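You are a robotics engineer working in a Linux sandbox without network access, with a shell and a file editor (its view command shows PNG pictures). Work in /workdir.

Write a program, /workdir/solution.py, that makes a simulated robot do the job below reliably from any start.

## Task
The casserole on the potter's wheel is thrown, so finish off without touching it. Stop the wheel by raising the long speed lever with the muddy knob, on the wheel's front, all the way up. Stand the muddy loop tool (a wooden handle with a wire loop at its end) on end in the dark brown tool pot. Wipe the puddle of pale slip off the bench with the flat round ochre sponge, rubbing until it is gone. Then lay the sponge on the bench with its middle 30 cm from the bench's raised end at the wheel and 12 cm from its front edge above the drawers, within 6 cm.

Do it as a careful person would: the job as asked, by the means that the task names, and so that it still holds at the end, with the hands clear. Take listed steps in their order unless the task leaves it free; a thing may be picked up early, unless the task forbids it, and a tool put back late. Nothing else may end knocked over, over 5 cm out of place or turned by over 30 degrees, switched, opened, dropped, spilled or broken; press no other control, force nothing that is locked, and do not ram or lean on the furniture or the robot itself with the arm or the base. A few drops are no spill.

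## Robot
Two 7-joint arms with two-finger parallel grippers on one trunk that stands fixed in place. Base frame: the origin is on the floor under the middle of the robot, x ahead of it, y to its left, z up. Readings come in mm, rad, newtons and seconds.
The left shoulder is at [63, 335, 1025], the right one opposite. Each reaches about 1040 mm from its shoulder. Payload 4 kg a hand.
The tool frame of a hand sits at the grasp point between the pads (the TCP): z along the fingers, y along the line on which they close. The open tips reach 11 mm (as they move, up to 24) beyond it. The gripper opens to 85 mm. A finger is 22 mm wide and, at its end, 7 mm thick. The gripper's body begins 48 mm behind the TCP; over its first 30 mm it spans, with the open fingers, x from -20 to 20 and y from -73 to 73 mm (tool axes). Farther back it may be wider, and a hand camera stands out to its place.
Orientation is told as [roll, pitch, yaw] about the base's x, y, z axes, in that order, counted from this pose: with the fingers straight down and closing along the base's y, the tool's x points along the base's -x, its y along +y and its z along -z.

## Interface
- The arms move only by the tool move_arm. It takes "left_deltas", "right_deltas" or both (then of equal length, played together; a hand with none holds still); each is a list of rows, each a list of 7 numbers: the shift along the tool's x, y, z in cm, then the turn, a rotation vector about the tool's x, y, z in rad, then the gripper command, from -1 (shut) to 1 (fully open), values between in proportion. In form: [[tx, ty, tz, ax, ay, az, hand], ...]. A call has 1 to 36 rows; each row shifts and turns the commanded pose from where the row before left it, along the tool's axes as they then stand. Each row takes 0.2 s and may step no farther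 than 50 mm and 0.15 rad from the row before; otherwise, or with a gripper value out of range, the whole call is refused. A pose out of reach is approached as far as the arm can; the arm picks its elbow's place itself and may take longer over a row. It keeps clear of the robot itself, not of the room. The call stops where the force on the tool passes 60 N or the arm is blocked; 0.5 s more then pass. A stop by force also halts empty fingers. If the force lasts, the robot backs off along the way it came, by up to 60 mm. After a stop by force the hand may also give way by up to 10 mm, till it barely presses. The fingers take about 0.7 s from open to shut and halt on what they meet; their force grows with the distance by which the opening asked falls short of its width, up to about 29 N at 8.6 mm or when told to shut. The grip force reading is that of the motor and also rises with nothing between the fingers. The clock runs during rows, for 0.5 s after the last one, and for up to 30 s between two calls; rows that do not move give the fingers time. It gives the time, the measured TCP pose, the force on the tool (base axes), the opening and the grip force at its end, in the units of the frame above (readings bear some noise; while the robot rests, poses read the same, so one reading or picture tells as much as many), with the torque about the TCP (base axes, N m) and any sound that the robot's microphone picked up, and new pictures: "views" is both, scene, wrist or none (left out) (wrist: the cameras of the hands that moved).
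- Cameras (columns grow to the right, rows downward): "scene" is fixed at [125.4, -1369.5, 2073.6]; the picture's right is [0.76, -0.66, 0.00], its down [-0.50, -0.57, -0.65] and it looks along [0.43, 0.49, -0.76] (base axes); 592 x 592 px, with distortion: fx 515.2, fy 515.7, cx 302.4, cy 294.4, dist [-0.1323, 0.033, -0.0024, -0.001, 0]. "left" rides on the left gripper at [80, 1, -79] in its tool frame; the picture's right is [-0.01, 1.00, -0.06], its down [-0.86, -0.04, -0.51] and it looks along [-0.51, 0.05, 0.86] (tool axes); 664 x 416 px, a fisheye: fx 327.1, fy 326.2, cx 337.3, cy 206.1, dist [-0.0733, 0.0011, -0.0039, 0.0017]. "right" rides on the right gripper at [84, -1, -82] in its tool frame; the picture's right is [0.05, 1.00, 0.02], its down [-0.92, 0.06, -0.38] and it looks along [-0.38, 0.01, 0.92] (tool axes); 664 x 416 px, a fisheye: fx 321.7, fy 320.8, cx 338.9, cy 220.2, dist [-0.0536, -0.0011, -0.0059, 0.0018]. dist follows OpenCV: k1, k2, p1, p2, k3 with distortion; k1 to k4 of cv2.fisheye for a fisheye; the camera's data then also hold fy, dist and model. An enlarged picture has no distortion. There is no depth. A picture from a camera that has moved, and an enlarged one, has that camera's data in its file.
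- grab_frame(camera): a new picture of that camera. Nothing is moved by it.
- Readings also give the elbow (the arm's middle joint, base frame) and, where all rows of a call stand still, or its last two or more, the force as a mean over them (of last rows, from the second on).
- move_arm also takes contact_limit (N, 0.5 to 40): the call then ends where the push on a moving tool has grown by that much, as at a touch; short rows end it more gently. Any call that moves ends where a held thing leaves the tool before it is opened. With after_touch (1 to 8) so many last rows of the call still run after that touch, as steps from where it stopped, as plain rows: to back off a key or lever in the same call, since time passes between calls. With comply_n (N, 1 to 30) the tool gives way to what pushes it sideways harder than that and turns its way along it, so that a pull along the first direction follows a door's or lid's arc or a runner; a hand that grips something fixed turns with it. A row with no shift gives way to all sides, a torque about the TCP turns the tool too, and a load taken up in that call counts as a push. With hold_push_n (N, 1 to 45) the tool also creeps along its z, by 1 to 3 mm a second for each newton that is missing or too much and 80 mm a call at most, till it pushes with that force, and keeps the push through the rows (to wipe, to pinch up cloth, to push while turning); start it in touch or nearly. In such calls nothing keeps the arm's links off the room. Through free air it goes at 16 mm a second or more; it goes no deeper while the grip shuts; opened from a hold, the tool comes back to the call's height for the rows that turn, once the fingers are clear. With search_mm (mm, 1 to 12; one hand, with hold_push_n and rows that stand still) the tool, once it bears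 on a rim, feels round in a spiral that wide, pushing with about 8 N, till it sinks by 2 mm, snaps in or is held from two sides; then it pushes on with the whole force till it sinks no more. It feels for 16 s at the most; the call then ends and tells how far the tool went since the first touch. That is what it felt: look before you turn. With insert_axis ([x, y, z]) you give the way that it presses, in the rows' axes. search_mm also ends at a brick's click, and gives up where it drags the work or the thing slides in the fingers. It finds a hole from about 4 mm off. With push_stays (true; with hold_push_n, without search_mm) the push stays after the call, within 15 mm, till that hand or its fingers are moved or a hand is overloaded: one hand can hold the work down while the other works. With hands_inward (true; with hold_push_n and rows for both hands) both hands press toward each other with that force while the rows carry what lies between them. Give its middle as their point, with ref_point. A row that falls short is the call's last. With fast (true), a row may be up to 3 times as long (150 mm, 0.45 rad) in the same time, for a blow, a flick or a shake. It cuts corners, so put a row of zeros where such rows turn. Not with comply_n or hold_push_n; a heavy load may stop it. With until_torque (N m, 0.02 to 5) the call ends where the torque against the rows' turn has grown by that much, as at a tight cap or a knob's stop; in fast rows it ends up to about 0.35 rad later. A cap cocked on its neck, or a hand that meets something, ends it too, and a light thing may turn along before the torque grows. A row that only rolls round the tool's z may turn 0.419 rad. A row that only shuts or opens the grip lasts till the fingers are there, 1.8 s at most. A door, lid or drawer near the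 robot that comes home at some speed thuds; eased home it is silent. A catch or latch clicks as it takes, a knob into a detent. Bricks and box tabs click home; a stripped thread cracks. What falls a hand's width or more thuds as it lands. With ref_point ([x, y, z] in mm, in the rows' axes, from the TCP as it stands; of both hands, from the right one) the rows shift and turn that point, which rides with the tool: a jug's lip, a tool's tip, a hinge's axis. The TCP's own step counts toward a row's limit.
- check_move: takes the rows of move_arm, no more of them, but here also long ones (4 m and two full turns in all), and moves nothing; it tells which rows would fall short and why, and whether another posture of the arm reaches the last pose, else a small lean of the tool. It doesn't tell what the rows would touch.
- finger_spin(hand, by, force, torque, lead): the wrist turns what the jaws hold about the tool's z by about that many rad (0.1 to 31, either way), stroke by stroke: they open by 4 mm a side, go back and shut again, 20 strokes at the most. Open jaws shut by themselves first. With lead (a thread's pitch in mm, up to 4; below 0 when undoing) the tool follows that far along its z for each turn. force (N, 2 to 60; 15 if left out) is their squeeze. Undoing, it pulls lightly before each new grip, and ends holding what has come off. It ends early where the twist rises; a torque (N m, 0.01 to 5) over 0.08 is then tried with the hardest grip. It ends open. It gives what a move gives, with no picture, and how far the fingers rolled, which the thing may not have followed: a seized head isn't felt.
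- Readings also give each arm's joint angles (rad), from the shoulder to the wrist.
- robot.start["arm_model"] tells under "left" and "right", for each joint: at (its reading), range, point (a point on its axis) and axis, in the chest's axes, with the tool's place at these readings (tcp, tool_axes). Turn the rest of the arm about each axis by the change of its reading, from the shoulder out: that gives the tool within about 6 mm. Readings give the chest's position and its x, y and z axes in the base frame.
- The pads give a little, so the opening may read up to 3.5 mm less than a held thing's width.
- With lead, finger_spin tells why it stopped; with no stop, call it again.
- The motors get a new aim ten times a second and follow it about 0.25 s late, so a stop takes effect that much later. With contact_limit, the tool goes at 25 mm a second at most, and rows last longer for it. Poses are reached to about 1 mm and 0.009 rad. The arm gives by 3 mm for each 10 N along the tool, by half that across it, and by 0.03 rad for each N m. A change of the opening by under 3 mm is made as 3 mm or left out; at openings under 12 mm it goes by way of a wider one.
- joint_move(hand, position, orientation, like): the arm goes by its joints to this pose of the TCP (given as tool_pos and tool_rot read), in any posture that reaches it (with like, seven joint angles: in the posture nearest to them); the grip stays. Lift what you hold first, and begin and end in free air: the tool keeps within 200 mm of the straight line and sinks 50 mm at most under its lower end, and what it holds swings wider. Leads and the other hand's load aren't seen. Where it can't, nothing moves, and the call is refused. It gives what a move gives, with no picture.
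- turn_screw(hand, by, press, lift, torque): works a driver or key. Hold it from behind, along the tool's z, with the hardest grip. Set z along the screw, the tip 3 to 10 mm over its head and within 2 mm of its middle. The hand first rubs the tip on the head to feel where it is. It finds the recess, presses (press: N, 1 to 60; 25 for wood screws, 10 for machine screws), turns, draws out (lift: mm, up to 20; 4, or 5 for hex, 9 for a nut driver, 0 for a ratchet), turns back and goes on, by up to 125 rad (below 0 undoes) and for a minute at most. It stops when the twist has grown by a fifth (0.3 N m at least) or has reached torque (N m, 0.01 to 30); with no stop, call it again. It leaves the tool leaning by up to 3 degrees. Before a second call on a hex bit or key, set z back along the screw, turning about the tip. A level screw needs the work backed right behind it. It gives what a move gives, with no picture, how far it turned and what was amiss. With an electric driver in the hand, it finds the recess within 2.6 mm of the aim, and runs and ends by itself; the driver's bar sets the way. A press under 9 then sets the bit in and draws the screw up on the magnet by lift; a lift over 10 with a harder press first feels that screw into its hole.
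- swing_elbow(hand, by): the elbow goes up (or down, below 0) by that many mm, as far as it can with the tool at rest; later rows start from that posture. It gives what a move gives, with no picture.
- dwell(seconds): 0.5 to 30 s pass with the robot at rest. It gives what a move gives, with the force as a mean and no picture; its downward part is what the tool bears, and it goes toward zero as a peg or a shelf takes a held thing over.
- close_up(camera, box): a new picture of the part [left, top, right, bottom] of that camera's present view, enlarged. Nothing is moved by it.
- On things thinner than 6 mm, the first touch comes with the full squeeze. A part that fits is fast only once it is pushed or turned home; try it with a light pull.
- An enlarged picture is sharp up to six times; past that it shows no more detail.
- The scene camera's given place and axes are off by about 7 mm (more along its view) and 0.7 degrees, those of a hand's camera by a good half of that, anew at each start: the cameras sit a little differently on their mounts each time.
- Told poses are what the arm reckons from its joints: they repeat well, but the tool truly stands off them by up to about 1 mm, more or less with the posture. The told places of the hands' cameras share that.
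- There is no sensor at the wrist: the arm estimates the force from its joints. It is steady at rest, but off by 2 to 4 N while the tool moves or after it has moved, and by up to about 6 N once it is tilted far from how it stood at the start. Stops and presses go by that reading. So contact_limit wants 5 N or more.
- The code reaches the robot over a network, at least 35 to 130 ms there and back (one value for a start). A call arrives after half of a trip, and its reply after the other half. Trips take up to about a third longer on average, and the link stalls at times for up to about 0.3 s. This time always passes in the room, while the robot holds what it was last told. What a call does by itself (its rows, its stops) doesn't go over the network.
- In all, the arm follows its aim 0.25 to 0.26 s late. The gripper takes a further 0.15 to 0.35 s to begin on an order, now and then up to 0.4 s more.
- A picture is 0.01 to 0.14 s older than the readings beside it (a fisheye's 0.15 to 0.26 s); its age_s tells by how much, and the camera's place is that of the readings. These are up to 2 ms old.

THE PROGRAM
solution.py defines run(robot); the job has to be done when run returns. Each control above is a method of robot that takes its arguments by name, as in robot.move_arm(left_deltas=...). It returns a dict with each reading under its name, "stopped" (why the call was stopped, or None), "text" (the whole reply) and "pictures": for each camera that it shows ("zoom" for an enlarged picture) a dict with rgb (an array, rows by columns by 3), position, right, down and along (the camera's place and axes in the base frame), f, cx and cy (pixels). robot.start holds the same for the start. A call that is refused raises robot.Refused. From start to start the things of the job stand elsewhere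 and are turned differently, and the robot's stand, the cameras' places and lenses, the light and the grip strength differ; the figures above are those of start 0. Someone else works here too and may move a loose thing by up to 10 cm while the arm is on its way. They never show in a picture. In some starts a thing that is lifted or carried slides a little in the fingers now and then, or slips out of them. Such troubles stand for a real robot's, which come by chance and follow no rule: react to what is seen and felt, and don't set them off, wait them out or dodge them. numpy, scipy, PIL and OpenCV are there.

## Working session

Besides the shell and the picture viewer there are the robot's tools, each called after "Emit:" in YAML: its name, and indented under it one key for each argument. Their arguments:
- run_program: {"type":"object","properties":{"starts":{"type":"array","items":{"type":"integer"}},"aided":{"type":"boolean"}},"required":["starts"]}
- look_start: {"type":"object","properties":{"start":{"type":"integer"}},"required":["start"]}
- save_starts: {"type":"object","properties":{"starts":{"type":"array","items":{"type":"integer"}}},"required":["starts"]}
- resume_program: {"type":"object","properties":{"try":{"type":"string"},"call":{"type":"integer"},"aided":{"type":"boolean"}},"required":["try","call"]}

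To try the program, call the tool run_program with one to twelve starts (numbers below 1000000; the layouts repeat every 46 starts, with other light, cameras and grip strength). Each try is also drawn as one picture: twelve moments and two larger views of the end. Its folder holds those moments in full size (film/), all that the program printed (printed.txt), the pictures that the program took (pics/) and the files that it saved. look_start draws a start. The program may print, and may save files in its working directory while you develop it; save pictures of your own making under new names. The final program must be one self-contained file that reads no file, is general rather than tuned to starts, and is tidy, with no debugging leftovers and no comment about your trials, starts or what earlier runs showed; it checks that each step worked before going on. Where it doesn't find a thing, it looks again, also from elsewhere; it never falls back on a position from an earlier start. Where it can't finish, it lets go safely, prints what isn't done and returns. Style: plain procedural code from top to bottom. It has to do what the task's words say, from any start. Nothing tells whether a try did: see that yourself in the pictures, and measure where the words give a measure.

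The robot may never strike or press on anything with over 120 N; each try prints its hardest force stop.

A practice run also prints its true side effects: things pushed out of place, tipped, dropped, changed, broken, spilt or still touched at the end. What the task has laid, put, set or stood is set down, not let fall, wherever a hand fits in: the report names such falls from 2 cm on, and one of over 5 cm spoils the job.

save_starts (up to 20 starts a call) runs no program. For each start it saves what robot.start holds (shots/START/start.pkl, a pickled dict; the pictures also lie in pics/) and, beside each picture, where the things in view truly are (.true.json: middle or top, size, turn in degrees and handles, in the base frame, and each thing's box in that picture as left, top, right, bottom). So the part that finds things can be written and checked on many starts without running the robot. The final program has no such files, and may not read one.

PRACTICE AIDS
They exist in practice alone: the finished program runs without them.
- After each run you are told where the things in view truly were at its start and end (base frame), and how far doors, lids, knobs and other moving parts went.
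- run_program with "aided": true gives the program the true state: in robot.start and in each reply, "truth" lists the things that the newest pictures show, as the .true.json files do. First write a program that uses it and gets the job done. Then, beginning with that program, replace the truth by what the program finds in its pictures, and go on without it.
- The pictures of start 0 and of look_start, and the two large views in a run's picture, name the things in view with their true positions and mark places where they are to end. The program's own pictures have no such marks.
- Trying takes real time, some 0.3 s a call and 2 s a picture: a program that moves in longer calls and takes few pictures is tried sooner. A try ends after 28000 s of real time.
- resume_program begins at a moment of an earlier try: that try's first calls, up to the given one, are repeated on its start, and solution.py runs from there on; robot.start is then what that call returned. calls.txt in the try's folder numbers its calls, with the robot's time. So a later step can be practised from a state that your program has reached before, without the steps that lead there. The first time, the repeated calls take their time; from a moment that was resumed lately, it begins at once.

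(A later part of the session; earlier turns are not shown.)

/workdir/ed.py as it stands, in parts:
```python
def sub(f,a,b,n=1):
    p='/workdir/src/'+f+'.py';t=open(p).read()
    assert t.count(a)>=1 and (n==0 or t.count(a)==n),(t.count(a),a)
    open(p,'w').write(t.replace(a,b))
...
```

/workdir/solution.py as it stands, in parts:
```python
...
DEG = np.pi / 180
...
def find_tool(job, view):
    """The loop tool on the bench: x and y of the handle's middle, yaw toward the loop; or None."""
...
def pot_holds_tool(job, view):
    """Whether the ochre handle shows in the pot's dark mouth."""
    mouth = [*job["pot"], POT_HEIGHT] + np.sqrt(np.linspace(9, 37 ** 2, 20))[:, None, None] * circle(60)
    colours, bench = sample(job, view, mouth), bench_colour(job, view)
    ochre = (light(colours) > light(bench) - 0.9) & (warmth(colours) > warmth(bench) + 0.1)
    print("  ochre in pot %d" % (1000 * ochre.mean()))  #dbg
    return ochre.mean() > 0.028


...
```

```bash
cd /workdir && cat src/d_job.py; cat build.sh ed.py o.sh
```

```text
# ---------------------------------------------------------------- looking

def look_at(job, what, place, distance, slant=0.0):
    """Point a hand's camera at a place, about `slant` off the vertical, and take a picture.

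    A hand that holds something looks past it to one side.
    """
    aims = [[-0.2, 0.66, 0.72], [-0.2, -0.66, 0.72]] if len(job["load"]) else [[-0.28, 0, 0.96]]
    routes, costs = [], []
    for heading, tilt, aim in product(np.arange(-120, 121, 15) * DEG, np.arange(6, 60, 10) * DEG, aims):
        T = shift(place) @ facing(heading, tilt) @ shift(-CAMERA - distance * np.array(aim))
        sight = unit(apply(T, CAMERA) - place)
        cost = 2 * abs(np.arccos(min(1.0, sight[2])) - slant) + 0.2 * abs(heading)
        if job["pot"] is not None and place[2] < POT_HEIGHT:
            passing = place[:2] + np.outer([50, 100, 150], sight[:2] / sight[2])
            cost += max(0, 3 - norm(passing - job["pot"]).min() / 50)
        if len(job["load"]):
            held = apply(T, job["load"][:, :3].mean(0, keepdims=True))
            cost += held[0, 2] / 60 + 1.5 * (not sponge_fits(job, held[:, :2])[0])
        routes.append([T])
        costs.append(cost)
    hand, _ = approach(job, what, routes, costs, SQUEEZED if len(job["load"]) else OPEN)
    return picture(job, hand)


def seek(job, what, find, height, distance, views):
    """Find a thing from right above it: (finding, view).

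    The search begins where these views show it and goes on from all over the bench.
    """
    def middle(found):
        return np.append(np.atleast_2d(found).mean(0)[:2], height)

    hints = (find(job, view) for view in views)
    looks = [(middle(hint), 0.0) for hint in hints if hint is not None][:1]
    looks += [(np.array([x, y, height]), slant * DEG) for x, y, slant in SWEEP]
    for place, slant in looks:
        for far in (distance + 60 * (slant > 0), distance):
            view = look_at(job, what, place, far, slant)
            found = find(job, view)
            print("  seek", what, place, view["camera"], None if found is None else middle(found), job.get("dbg"))  #dbg
            if found is None:
                break
            if norm(middle(found) - place) < 60:
                return found, view
            place = middle(found)
    raise Mishap(what + " was not found")


def locate_bench(job):
    """Find the bench's frame from both hands' cameras, high beside the trunk."""
    start = job["robot"].start
    for hand in HANDS:
        rest(job, hand)
        if job["attempt"]:
            nod = np.append(toward(2.4 * job["attempt"]), 0)
            move(job, hand, [pose(job, hand) @ turn(nod, 20 * DEG)])
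    for hand in HANDS:
        shot = picture(job, hand)
        job["survey"].append((hand, dict(job["now"], pictures={hand: shot["shot"]})))
        job["camera_error"][hand] = camera_error(hand, [start, job["survey"][-1][1]])
    views = survey(job)
    rough = search_bench(job, views + [make_view(job, start["pictures"]["scene"], "scene")])
    frame, seen = fit_bench(dict(job, bench=rough), views)
    print("bench", seen, tb(job, frame))  #dbg
    if seen < 0.85:
        raise Mishap("the bench was not found")
    job["bench"] = frame
    if job["attempt"]:
        for hand in HANDS:
            rest(job, hand)


def survey(job):
    """The hands' views of the whole work place, the latest first."""
    return [make_view(dict(job, now=reply, load=NO_LOAD), reply["pictures"][hand], hand)
            for hand, reply in job["survey"][::-1]]


def touch_bench(job, spot):
    """The height at which the finger tips meet something at this spot."""
    choices = list(product(np.arange(-90, 91, 15) * DEG, np.array([0, 10, 20, 30]) * DEG))
    lows = [tips_at(spot, facing(*choice), AROUND_TOOL, 20) for choice in choices]
    routes = [[raised(T, 170), T] for T in lows]
    hand, index = approach(job, "the bench", routes, [3 * tilt for _, tilt in choices], AROUND_TOOL)
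    high, low = routes[index]
    job["width"][hand] = AROUND_TOOL
    go(job, hand, [low], 25)
    touched = move(job, hand, [shift(-42 * Z) @ low], 1.5, contact_limit=7)
    height = lowest_tip(pose(job, hand), opening(job, hand))
    print("  touch", spot, touched, height, job["now"][hand + "_contact_force"])  #dbg
    move(job, hand, [low])
    job["width"][hand] = OPEN
    go(job, hand, [high])
    if not touched:
        raise Mishap("the bench was not felt")
    return height


def feel_bench(job):
    """Touch the bench till the two lowest spots agree on its height, and fit its frame anew."""
    view = look_at(job, "the bench", np.array([190, -270, 0]), 400)
    views = [view] + survey(job)
    sightings = (find_pot(job, view) for view in views)
    job["pot"] = next((pot for pot in sightings if pot is not None), None)
    line = find_tool(job, view)
    used, heights = [] if line is None else [apply(lying(line), 25 * X)[:2]], []
    while len(heights) < 2 or heights[1] - heights[0] > 1.5 + 0.5 * job["attempt"]:
        if len(heights) == 4:
            raise Mishap("the touches on the bench do not agree")
        used.append(find_bare_spot(job, view, used))
        heights = sorted(heights + [touch_bench(job, used[-1])])
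    job["bench"] = job["bench"] @ shift(np.mean(heights[:2]) * Z)
    job["bench"], _ = fit_bench(job, views)
    job["overview"] = view
    print("bench felt", _, tb(job, job["bench"]))  #dbg


# ---------------------------------------------------------------- holding and letting go

def take(job, hand, frame, balls):
    """Note what the hand now holds (balls in the thing's frame) and where it took it."""
    held = np.linalg.inv(pose(job, hand)) @ frame
    job["load"] = np.array([[*apply(held, ball[:3]), *ball[3:]] for ball in balls])
    job["taken_at"] = pose(job, hand)
    return held


def set_down(job, poses, costs):
    """Lay what the busy hand holds on the bench, with the hand at one of these poses."""
    width = OPEN if job["width"][job["busy"]] == SQUEEZED else AROUND_TOOL
    routes = [[shift(45 * Z) @ T, T] for T in poses]
    hand, index = approach(job, "a place on the bench", routes, costs, width)
    go(job, hand, [shift(6 * Z) @ poses[index]], 15)
    move(job, hand, [poses[index]], 3, contact_limit=10)
    let_go(job, hand, width)


def let_go(job, hand, width):
    """Open the fingers on the bench, slip them off backward and lift them."""
    ease_fingers(job, hand, width)
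    job["load"] = NO_LOAD
    T = pose(job, hand)
    back = unit(np.cross(T[:3, 1], Z))
    move(job, hand, [shift(15 * back + 3 * Z) @ T, shift(20 * back + 32 * Z) @ T], 6)
    move(job, hand, [raised(pose(job, hand), 170)])
    job["width"][hand] = OPEN


def back_off(job):
    """After a mishap, put back what is still held and bring the hand into the clear."""
    hand = job["busy"]
    if hand is None:
        return
    if len(job["load"]) and still_held(job, hand):
        move(job, hand, [raised(pose(job, hand), 60 if job["pot_filled"] else 290)], 20)
        try:
            set_down(job, [job["taken_at"]], [0.0])
        except Mishap:
            if still_held(job, hand):
                move(job, hand, [raised(job["taken_at"], pose(job, hand)[2, 3])])
                move(job, hand, [job["taken_at"]], 5, contact_limit=10)
            let_go(job, hand, OPEN)
        return
    job["load"] = NO_LOAD
    T = pose(job, hand) @ shift(-50 * Z)
    if T[2, 3] < 200:
        move(job, hand, [T, raised(T, 200)], 25)
    set_fingers(job, hand, OPEN)


def still_held(job, hand):
    job["now"] = job["robot"].dwell(seconds=0.5)
    print("  held?", opening(job, hand), job["now"][hand + "_gripper_force"])  #dbg
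    if job["width"][hand] == SQUEEZED:
        return job["now"][hand + "_gripper_force"] > 1.2
    return opening(job, hand) > 4


# ---------------------------------------------------------------- the lever

def under_knob(pivot, angle, dip, skew, below=0.0, back=0.0):
    """The pose with the sides of the nearly shut fingers under the knob."""
    knob = shift(pivot) @ turn(X, angle) @ shift(KNOB_MIDDLE * Y)
    fingers = facing(0, np.pi / 2 - dip) @ turn(X, skew)
    return knob @ fingers @ shift([-KNOB_RADIUS - 11 - below, 0, -2 - back])


def raise_lever(job):
    """Lift the speed lever by its knob till its stop is felt, and see that it stays there."""
    lever = None if job["attempt"] else find_lever(job, survey(job), LEVER_MOUNT, 15)
    if lever is None:
        views = [look_at(job, "the lever", LEVER_MOUNT + 130 * Y, 480, slant * DEG) for slant in (20, 40)]
        lever = find_lever(job, views, LEVER_MOUNT, 20)
    if lever is None:
        raise Mishap("the lever was not found")
    pivot, angle = lever
    choices = list(product(np.array([15, 25, 35, 45]) * DEG, np.arange(-50, 51, 10) * DEG))
    routes = [[shift([-40, 0, 130]) @ under_knob(pivot, angle, dip + 15 * DEG, skew, 0, 110),
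               under_knob(pivot, angle, dip, skew, 12, 65),
               under_knob(pivot, angle, dip, skew, 12),
               under_knob(pivot, LEVER_UP + 4 * DEG, dip, skew),
               under_knob(pivot, LEVER_UP, dip, skew, 12, 65)] for dip, skew in choices]
    costs = [2 * abs(dip - 22 * DEG) + skew ** 2 for dip, skew in choices]
    hand, index = approach(job, "the lever", routes, costs, NEARLY_SHUT)
    way, (clear, ready, _, _, aside) = choices[index], routes[index]
    views = [picture(job, hand)]
    job["width"][hand] = NEARLY_SHUT
    go(job, hand, [ready])
    lever = find_lever(job, views + [picture(job, hand)], pivot, 12)
    if lever is None:
        raise Mishap("the lever was not seen from near by")
    pivot, angle = lever
    print("lever", hand, np.array(way) / DEG, pivot, angle / DEG, tl(job, pivot))  #dbg
    go(job, hand, [under_knob(pivot, angle, *way, 12)], 15)
    arc = np.linspace(angle, max(angle, LEVER_UP - 6 * DEG), 4)
    move(job, hand, [under_knob(pivot, a, *way, 2) for a in arc], 7)
    stop = move(job, hand, [under_knob(pivot, LEVER_UP + more * DEG, *way) for more in (0, 7)], 3,
                contact_limit=min(40, 13 + 8 * job["attempt"]))
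    print("  push", stop, job["now"][hand + "_contact_force"])  #dbg
    go(job, hand, [under_knob(pivot, LEVER_UP, *way, 12), aside], 15)
    lever = find_lever(job, [picture(job, hand)], pivot, 0)
    print("  lever after", None if lever is None else lever[1] / DEG, tl(job, pivot))  #dbg
    job["width"][hand] = OPEN
    go(job, hand, [clear])
    if not stop or lever is None or lever[1] < LEVER_UP - 2.5 * DEG:
        raise Mishap("the lever is not at its upper stop")


# ---------------------------------------------------------------- the loop tool

def tool_grip(along, heading, tilt, cant):
    """A grip on the lying handle: the hand's pose in the frame of the loop tool."""
    attitude = turn(X, cant) @ facing(heading, tilt)
    return shift(-HANDLE_RADIUS * Z) @ tips_at([along, 0], attitude, 2 * HANDLE_RADIUS, 0.3)


def in_pot(job, grip):
    """The hand's poses that stand the tool on its loop in the pot, and their costs."""
    poses, costs = [], []
    for heading, lean, gap in product(np.arange(-180, 180, 15) * DEG, np.array([0, 7, 14]) * DEG, (0, 5, 10)):
        foot = shift([*job["pot"], POT_FLOOR + gap]) @ turn(Z, heading) @ shift(45 * lean * X)
        poses.append(foot @ turn(Y, np.pi / 2 - lean) @ shift((HANDLE_LENGTH / 2 - TOOL_LENGTH) * X) @ grip)
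        costs.append(0.15 * gap + abs(lean - 7 * DEG))
    return np.array(poses), np.array(costs)


def pick_tool(job, line):
    """Take the tool by the end of its handle: (hand, grip).

    If no hand gets at that end, the tool is first laid in the open.
    """
    ends = list(product(np.arange(-8, 33, 8) * DEG, np.array([0, -6, 6, -12, 12]) * DEG))
    grips = [tool_grip(17 + 14 * lean - HANDLE_LENGTH / 2, np.pi, -lean, cant) for lean, cant in ends]
    costs = []
    for grip, (lean, cant) in zip(grips, ends):
        poses, own = in_pot(job, grip)
        rough = [np.maximum(stretch(job, hand, poses), crowding(job, poses, hand_balls(NEARLY_SHUT)))
                 for hand in HANDS]
        costs.append(2 * abs(lean - 24 * DEG) + 6 * abs(cant) + (own + 8 * np.array(rough) ** 3).min(1))
    others = list(product((-20, 20), (0, np.pi), np.arange(-40, 41, 20) * DEG, np.array([-20, 0, 20]) * DEG))
    grips += [tool_grip(*other) for other in others]
    costs += [[7 + abs(tilt) + 3 * abs(cant)] * 2 for _, _, tilt, cant in others]
    routes = [[shift(height * Z) @ lying(line) @ grip for height in (110, 0.5)] for grip in grips]
    hand, index = approach(job, "the loop tool", routes, np.transpose(costs), AROUND_TOOL)
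    print("tool grip", hand, index, np.array((ends + others)[index]) / DEG)  #dbg
    job["width"][hand], T = AROUND_TOOL, lying(line) @ grips[index]
    for height, step in ((55, 25), (22, 10), (0, 6)):
        go(job, hand, [shift(height * Z) @ T], step)
        if not tool_stays(job, picture(job, hand), line):
            print("  stays not", job["dbg"], tt(job, line))  #dbg
            raise Mishap("the loop tool has moved")
        print("  stays", job["dbg"], tt(job, line))  #dbg
    set_fingers(job, hand, 0)
    print("  width", opening(job, hand), job["now"][hand + "_contact_force"])  #dbg
    if abs(opening(job, hand) - 2 * HANDLE_RADIUS) > 5:
        let_go(job, hand, AROUND_TOOL)
        raise Mishap("the fingers missed the handle")
    take(job, hand, lying(line), [[s, 0, 0, 10, 12] for s in (20, 50, 80)])
    go(job, hand, [shift(15 * Z) @ T], 8)
    inward = grid(range(0, 151, 30), range(-80, 81, 40), [25]).reshape(-1, 3)
    approach(job, "the middle of the bench", [[shift(way) @ T] for way in inward],
             np.maximum(0, 130 - T[0, 3] - inward[:, 0]) / 30 + norm(inward) / 200, NEARLY_SHUT)
    if index >= len(ends):
        lines = grid([100], range(-400, -139, 65), line[2] + np.arange(-90, 91, 30) * DEG).reshape(-1, 3)
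        set_down(job, [lying(new) @ grips[index] for new in lines], -norm(lines[:, :2] - job["pot"]) / 200)
        raise Mishap("no hand gets at the end of the loop tool")
    return hand, grips[index]


def pot_stays(job):
    """False if the scene camera sees the pot elsewhere than when it last saw it."""
    scene = make_view(job, job["robot"].start["pictures"]["scene"], "scene")
    scene = close_up(job, scene, [*job["pot"], POT_HEIGHT], 190)
    seen, before = find_pot(job, scene, share=0.9), job["pot_in_scene"]
    print("  scene pot", seen, job["dbg"])  #dbg
    if seen is not None:
        job["pot_in_scene"] = seen
    return seen is None or before is None or norm(seen - before) < 12


def lower_into_pot(job, hand, grip):
    """Turn the tool upright low over the bench, stand it on the pot's floor and let go."""
    poses, costs = in_pot(job, grip)
    beside = [(0, 0, 150), *grid([-45, 0], [120, 180, -120], [30]).reshape(-1, 3)]
    routes = [[shift(off) @ T, shift([*off[:2], 150]) @ T, shift(150 * Z) @ T, T]
              for off, T in product(beside, poses)]
    costs = [cost + off[2] / 60 + max(0, 190 - job["pot"][0] - off[0]) / 100
             for off, cost in product(beside, costs)]
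    try:
        _, index = approach(job, "the pot", routes, costs, NEARLY_SHUT)
    except Mishap:
        if not still_held(job, hand):
            raise
        go(job, hand, [raised(pose(job, hand), 170)], 25)
        _, index = approach(job, "the pot", routes, costs, NEARLY_SHUT)
    *carry, standing = routes[index]
    print("in pot", beside[index // len(poses)], index % len(poses), costs[index], th(job, hand, grip))  #dbg
    go(job, hand, carry[1:], 25)
    for height in (35, 0):
        if not pot_stays(job):
            raise Mishap("the pot has moved")
        if not still_held(job, hand):
            raise Mishap("the loop tool slipped out")
        touched = move(job, hand, [shift(height * Z) @ standing], 5, contact_limit=8)
        gap = pose(job, hand)[2, 3] - standing[2, 3]
        print("  lowered", gap, touched, job["now"][hand + "_contact_force"], th(job, hand, grip))  #dbg
        if touched and gap > 40:
            raise Mishap("the loop tool did not go into the pot")
    set_fingers(job, hand, 30)
    job["load"] = NO_LOAD
    T = pose(job, hand) @ shift(-45 * Z)
    move(job, hand, [T], 10)
    job["width"][hand] = OPEN
    move(job, hand, [shift(90 * Z) @ T])


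def look_into_pot(job, views):
    """Find the pot, and note whether the tool stands in it."""
    job["pot_filled"] = True
    job["pot"], view = seek(job, "the pot", find_pot, POT_HEIGHT, 250, views)
    job["pot_filled"] = (pot_holds_tool(job, view) and job["taken_at"] is not None
                         and find_tool(job, view) is None)
    print("pot", job["pot"], job["pot_filled"], tp(job, "brown tool pot", job["pot"]))  #dbg
    return view


def stand_tool(job):
    view = look_into_pot(job, [job["overview"]] + survey(job))
    if job["pot_filled"]:
        return
    job["pot_in_scene"] = None
    pot_stays(job)
    line, _ = seek(job, "the loop tool", find_tool, 0, 300, [])
    print("tool", line, tt(job, line))  #dbg
    if not pot_stays(job):
        raise Mishap("the pot has moved")
    lower_into_pot(job, *pick_tool(job, line))
    look_into_pot(job, [view])
    if not job["pot_filled"]:
        raise Mishap("the loop tool is not in the pot")


# ---------------------------------------------------------------- the sponge

def sponge_grip(place, heading, tilt, width, height, back=0.0):
    """The sponge is as wide as the open fingers, so they take it behind its middle."""
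    return tips_at(place - (20 + back) * toward(heading), facing(heading, tilt), width, height)


def sponge_fits(job, places):
    """Whether the sponge on the bench at these places is clear of the pot and the other things."""
    others = np.minimum(box_distance(KEEP_OUT[1:], np.pad(places, ((0, 0), (0, 1)))), places[:, 0])
    return np.minimum(others, norm(places - job["pot"]) - POT_RADIUS - 8) > SPONGE_RADIUS + 4


def strokes(job, hand, slip, heading, tilt):
    """Strokes to and fro over the slip, as far as they are free: (poses, share left out)."""
    T = sponge_grip(np.zeros(2), heading, tilt, SQUEEZED, 1.5)
    middle, half = (slip[:, 0].max() + slip[:, 0].min()) / 2, max(18, np.ptp(slip[:, 0]) / 2 - 7)
    poses, missed = [], np.ones(len(slip), bool)
    for x in np.linspace(middle + half, middle - half, int(2 * half / 23) + 2):
        across = slip[np.abs(slip[:, 0] - x) < 30, 1]
        if len(across) == 0:
            continue
        places = grid([x], np.linspace(across.max() + 16, across.min() - 16, 25))[0]
        lane = np.array([shift(place) @ T for place in places])
        free = (sponge_fits(job, places) & (stretch(job, hand, lane) < 0.8)
                & (crowding(job, lane, hand_balls(SQUEEZED)) < 0.5))
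        runs, count = ndimage.label(free)
        if count:
            free = runs == np.argmax(np.bincount(runs[free]))
            poses += list(lane[free][[-1, 0] if len(poses) % 4 else [0, -1]])
            missed &= norm(slip[:, None] - places[free]).min(1) > 22
    return poses or [shift(slip.mean(0)) @ T] * 2, missed.mean()


def pick_sponge(job, place, slip):
    """Take the sponge in a way that lets it get at the slip: (hand, tilt)."""
    tilts = np.arange(12, 55, 6) * DEG
    toil = {(hand, tilt): min(strokes(job, hand, slip[::3], heading, tilt - PRESSES[0])[1]
                             for heading in HEADINGS[::3])
            for hand in HANDS for tilt in tilts}
    choices = list(product(HEADINGS, tilts))
    routes = [[raised(sponge_grip(place, *choice, OPEN, 32, 14), 130), sponge_grip(place, *choice, OPEN, 4, 12),
               sponge_grip(place, *choice, OPEN, 4)] for choice in choices]
    costs = [[2 * tilt + 20 * toil[hand, tilt] for _, tilt in choices] for hand in HANDS]
    hand, index = approach(job, "the sponge", routes, costs, OPEN)
    way = choices[index]
    go(job, hand, [sponge_grip(place, *way, OPEN, 32, 14)], 20)
    seen = find_sponge(job, picture(job, hand))
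    print("sponge grip", hand, np.array(way) / DEG, toil[hand, way[1]], seen, job["dbg"], tp(job, "muddy round sponge", place))  #dbg
    if seen is not None and norm(seen - place) > 10:
        raise Mishap("the sponge has moved")
    place = place if seen is None else seen
    low = np.interp(way[1], [18 * DEG, 42 * DEG], [4, 1])
    go(job, hand, [sponge_grip(place, *way, OPEN, *at) for at in ((32, 14), (low, 12), (low, -6))], 7)
    ease_fingers(job, hand, SQUEEZED)
    if not still_held(job, hand):
        let_go(job, hand, OPEN)
        raise Mishap("the fingers missed the sponge")
    middles = np.vstack([(SPONGE_RADIUS - 12) * circle(12), 14 * circle(4)])
    take(job, hand, shift([*place + 4 * toward(way[0]), SPONGE_HEIGHT / 2]),
         [[*middle, 14, 5] for middle in middles])
    go(job, hand, [shift(30 * Z) @ pose(job, hand)], 10)
    return hand, way[1]


def rub(job, hand, slip, tilt):
    """Rub over the slip lane by lane, and back again."""
    paths, missed = zip(*[strokes(job, hand, slip, heading, tilt) for heading in HEADINGS])
    routes = [[shift(35 * Z) @ path[0], *path[:2], *path[-2:]] for path in paths]
    _, index = approach(job, "the puddle", routes, 30 * np.array(missed), SQUEEZED)
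    path = paths[index]
    print("rub", HEADINGS[index] / DEG, missed[index], len(path), ts(job, hand))  #dbg
    stopped = move(job, hand, path[:1], 10) or move(job, hand, path[1:] + path[-2::-1], 18)
    print("  rubbed", job["now"][hand + "_contact_force"], ts(job, hand))  #dbg
    stopped = stopped or move(job, hand, routes[index][:1], 15)
    if stopped or not still_held(job, hand):
        raise Mishap(stopped or "the sponge slipped out")


def slip_left(job):
    """Look at where the puddle was, till all of that is seen: the places still under slip."""
    cells = BENCH_CELLS[::4, ::4]
    away = KDTree(job["puddle"]).query(cells[..., :2])[0]
    unseen, slip = away < 4, np.zeros(away.shape, bool)
    for slant in (0, 35 * DEG, 55 * DEG):
        middle = cells[unseen].mean(0)
        view = look_at(job, "the wiped place", middle, 240 if len(job["load"]) else 300, slant)
        view = close_up(job, view, middle, 120)
        slip |= find_slip(job, view)[::4, ::4] & (away < 25)
        colours = sample(job, view, cells)
        unseen &= np.isnan(colours[..., 0]) | ndimage.binary_opening(colours[..., 2] > 250, iterations=3)
        print("  slip left", 16 * slip.sum(), "unseen", 16 * unseen.sum(), cells[slip][::max(1, slip.sum() // 4), :2].tolist())  #dbg
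        if unseen.sum() < 10:
            break
    return cells[slip, :2]


def lay_sponge(job, tilt):
    """Lay the sponge as near its place as the pot allows."""
    places = SPONGE_GOAL + np.vstack([[[0, 0, 0]], 16 * circle(8), 32 * circle(12)])[:, :2]
    choices = list(product(places[sponge_fits(job, places)], HEADINGS))
    if not choices:
        raise Mishap("the sponge's place is not free")
    set_down(job, [sponge_grip(place, heading, tilt, SQUEEZED, 3) for place, heading in choices],
             [norm(place - SPONGE_GOAL) / 12 for place, _ in choices])


def wipe_and_lay(job):
    """Rub till no slip is seen, lay the sponge at its place, and look at both once more."""
    if job["puddle"] is None:
        puddle, job["overview"] = seek(job, "the puddle", find_puddle, 0, 330, [job["overview"]] + survey(job))
        job["puddle"] = job["slip"] = puddle[::17]
    place, _ = seek(job, "the sponge", find_sponge, 0, 280, [job["overview"]] + survey(job))
    hand, tilt = pick_sponge(job, place, job["puddle"])
    for press in PRESSES:
        if len(job["slip"]) == 0:
            break
        rub(job, hand, job["slip"], tilt - press)
        job["slip"] = slip_left(job)
    lay_sponge(job, tilt)
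    job["overview"] = look_at(job, "the sponge", np.append(SPONGE_GOAL, 0), 300)
    place = find_sponge(job, job["overview"])
    print("laid", place, job["dbg"], tp(job, "muddy round sponge", SPONGE_GOAL))  #dbg
    if place is None or norm(place - SPONGE_GOAL) > 50:
        raise Mishap("the sponge is not at its place")
    job["slip"] = slip_left(job)
    if len(job["slip"]) > 6:
        raise Mishap("some slip is left")


# ---------------------------------------------------------------- the job

def run(robot):
    job = {"robot": robot, "now": robot.start, "attempt": 0, "bench": np.eye(4),
           "busy": None, "width": dict.fromkeys(HANDS, OPEN), "load": NO_LOAD,
           "camera_error": dict.fromkeys(HANDS, np.zeros(3)),
           "survey": [(hand, robot.start) for hand in HANDS],
           "pot": None, "pot_filled": False, "puddle": None, "taken_at": None}
    steps = [(locate_bench, None), (raise_lever, "stop the wheel"), (feel_bench, None),
             (stand_tool, "stand the loop tool in the pot"),
             (wipe_and_lay, "wipe up the slip and lay the sponge at its place")]
    while steps and job["attempt"] < ATTEMPTS:
        try:
            steps[0][0](job)
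            steps, job["attempt"] = steps[1:], 0
        except Mishap as mishap:
            print("The attempt failed:", mishap)
            back_off(job)
            job["attempt"] += 1
    if job["busy"]:
        rest(job, job["busy"])
    print("Not done: " + "; ".join(words for _, words in steps if words) if steps else "Done.")
#!/bin/bash
# build.sh [final]
cd /workdir
python - "$@" <<'P'
import sys
final=len(sys.argv)>1
parts=['a_head','b_move','c_see','d_job']+([] if final else ['z_debug'])
t='\n\n'.join(open(f'src/{p}.py').read() for p in parts)
if final: t=''.join(l for l in t.splitlines(True) if not l.rstrip().endswith('#dbg'))
open('solution.py','w').write(t)
P
def sub(f,a,b,n=1):
    p='/workdir/src/'+f+'.py';t=open(p).read()
    assert t.count(a)>=1 and (n==0 or t.count(a)==n),(t.count(a),a)
    open(p,'w').write(t.replace(a,b))
def between(f,a,b,new):
    p='/workdir/src/'+f+'.py';t=open(p).read()
    i=t.index(a);j=t.index(b,i+1) if b else len(t)
    open(p,'w').write(t[:i]+new+t[j:])
#!/bin/bash
# o.sh run [grep]
for d in runs/$1; do echo "== $d"; grep -v "the force on the tool changed by as much as was asked; the commanded pose now lies on the row's line, as far along as the tool got$" $d/out.txt | sed -E "s/: the force on the tool changed.*tool got//; s/; the commanded pose.*one//; s/np.float64//g; s/array//g; s/([0-9]\.[0-9]{2})[0-9]+/\1/g; s/ +/ /g; s/\[ /[/g" | grep -E "${2:-.}" | cut -c1-${3:-150}; done
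```

```bash
cd /workdir && python - <<'E'
from ed import *
sub('d_job','''    job["pot_filled"] = (pot_holds_tool(job, view) and job["taken_at"] is not None
                         and find_tool(job, view) is None)
''','''    job["pot_filled"] = job["taken_at"] is not None and pot_holds_tool(job, view)
''')
sub('c_see','ochre.mean() > 0.028','ochre.mean() > 0.035')
sub('d_job','np.array([0, 7, 14]) * DEG, (0, 5, 10))','np.array([0, 5, 9, 14]) * DEG, (0, 5, 10))')
sub('d_job','costs.append(0.15 * gap + abs(lean - 7 * DEG))','costs.append(0.15 * gap + 2 * abs(lean - 5 * DEG))')
E
./build.sh && python -c "import ast;ast.parse(open('solution.py').read())" && cat src/z_debug.py && ls runs | tail -3
```

```text
# ---- development logging
_T = {}
def _local(job, p): return apply(np.linalg.inv(job["bench"]), p)
def _aided(f):
    def g(*a):
        try: return f(*a)
        except KeyError: return ""
    return g
@_aided
def tb(job, frame):
    b = np.array(_T["pottery bench"]["top"]); d = np.array(_T["wheel speed lever"]["pivot"]) - b
    D = np.linalg.inv(shift(b) @ turn(Z, np.arctan2(d[1], d[0]) - np.arctan2(823, -112.5)) @ shift([-350, 680, 0])) @ frame
    return "ERR %s" % np.array([*D[:3, 3], np.arctan2(D[1, 0], D[0, 0]) / DEG])
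@_aided
def tl(job, pivot): return "ERR %s now %s" % (pivot - _local(job, _T["wheel speed lever"]["pivot"]), _T["wheel speed lever"]["now"])
@_aided
def tp(job, name, p): return "ERR %s" % (p - _local(job, _T[name]["centre"])[:2])
@_aided
def tt(job, line):
    t = _T["muddy loop tool"]
    return "ERR %s %.1f" % (apply(np.linalg.inv(lying(line)), _local(job, t["centre"])) - 24.5 * X, (t["yaw"] - (np.arctan2(job["bench"][1, 0], job["bench"][0, 0]) + line[2]) / DEG + 180) % 360 - 180)
@_aided
def th(job, hand, grip):
    t = _T["muddy loop tool"]
    return "HELD %s tilt %s" % (apply(grip @ np.linalg.inv(pose(job, hand)), _local(job, t["centre"])) - 24.5 * X, t["tilt"])
@_aided
def ts(job, hand):
    t = _T["muddy round sponge"]
    return "SPG %s tilt %s f %s" % (apply(np.linalg.inv(pose(job, hand)), _local(job, t["centre"])), t.get("tilt"), job["now"][hand + "_gripper_force"])
_run = run
def run(robot):
    import pickle, sys, time
    np.set_printoptions(precision=1, suppress=True, linewidth=200)
    log = []
    def keep(name, kw, r):
        _T.update({t["name"]: t for t in r.get("truth", [])})
        r2 = {k: v for k, v in r.items() if k != "pictures"}
        r2["pictures"] = {c: {**p, "rgb": cv2.imencode(".png", p["rgb"])[1]} for c, p in r["pictures"].items()}
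        f, names, bench, jb = sys._getframe(2), [], None, {}
        while f:
            names.append(f.f_code.co_name)
            if bench is None and "job" in f.f_locals: bench = f.f_locals["job"]["bench"].copy(); jb = {k: (v.copy() if hasattr(v, "copy") else v) for k, v in f.f_locals["job"].items() if k in ("load", "busy", "pot", "camera_error")}
            f = f.f_back
        log.append({"call": name, "kw": kw, "reply": r2, "stack": names, "bench": bench, "job": jb})
    class Spy:
        start, Refused = robot.start, robot.Refused
        def __getattr__(self, name):
            def call(**kw):
                try:
                    r = getattr(robot, name)(**kw)
                except robot.Refused as e:
                    print("   REFUSED", name, e); log.append({"call": name, "kw": kw, "reply": {"pictures": {}}, "stack": [], "bench": None}); raise
                keep(name, kw, r)
                odd = [l for l in r["text"].split("\n") if not l.startswith(("left_", "right_", "chest", "time_s", "left joints", "right joints", "stops so", "taken")) and "of its own" not in l]
                if odd: print("   #%d t=%s %s" % (len(log) - 1, r.get("time_s"), name), " | ".join(odd)[:230])
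                return r
            return call
    keep("start", {}, robot.start)
    t = time.process_time()
    try:
        _run(Spy())
    finally:
        pickle.dump(log, open("log.pkl", "wb"))
        print("cpu %.1f calls %d sim %s" % (time.process_time() - t, len(log), [e["reply"]["time_s"] for e in log if "time_s" in e["reply"]][-1]))


_run2 = run
def run(robot):
    import contextlib, io
    text = io.StringIO()
    try:
        with contextlib.redirect_stdout(text):
            _run2(robot)
    finally:
        open("out.txt", "w").write(text.getvalue())
        print("\n".join(l for l in text.getvalue().split("\n") if l.startswith(("Not", "Done", "The "))))
016_start31
016_start6
016_start64
```

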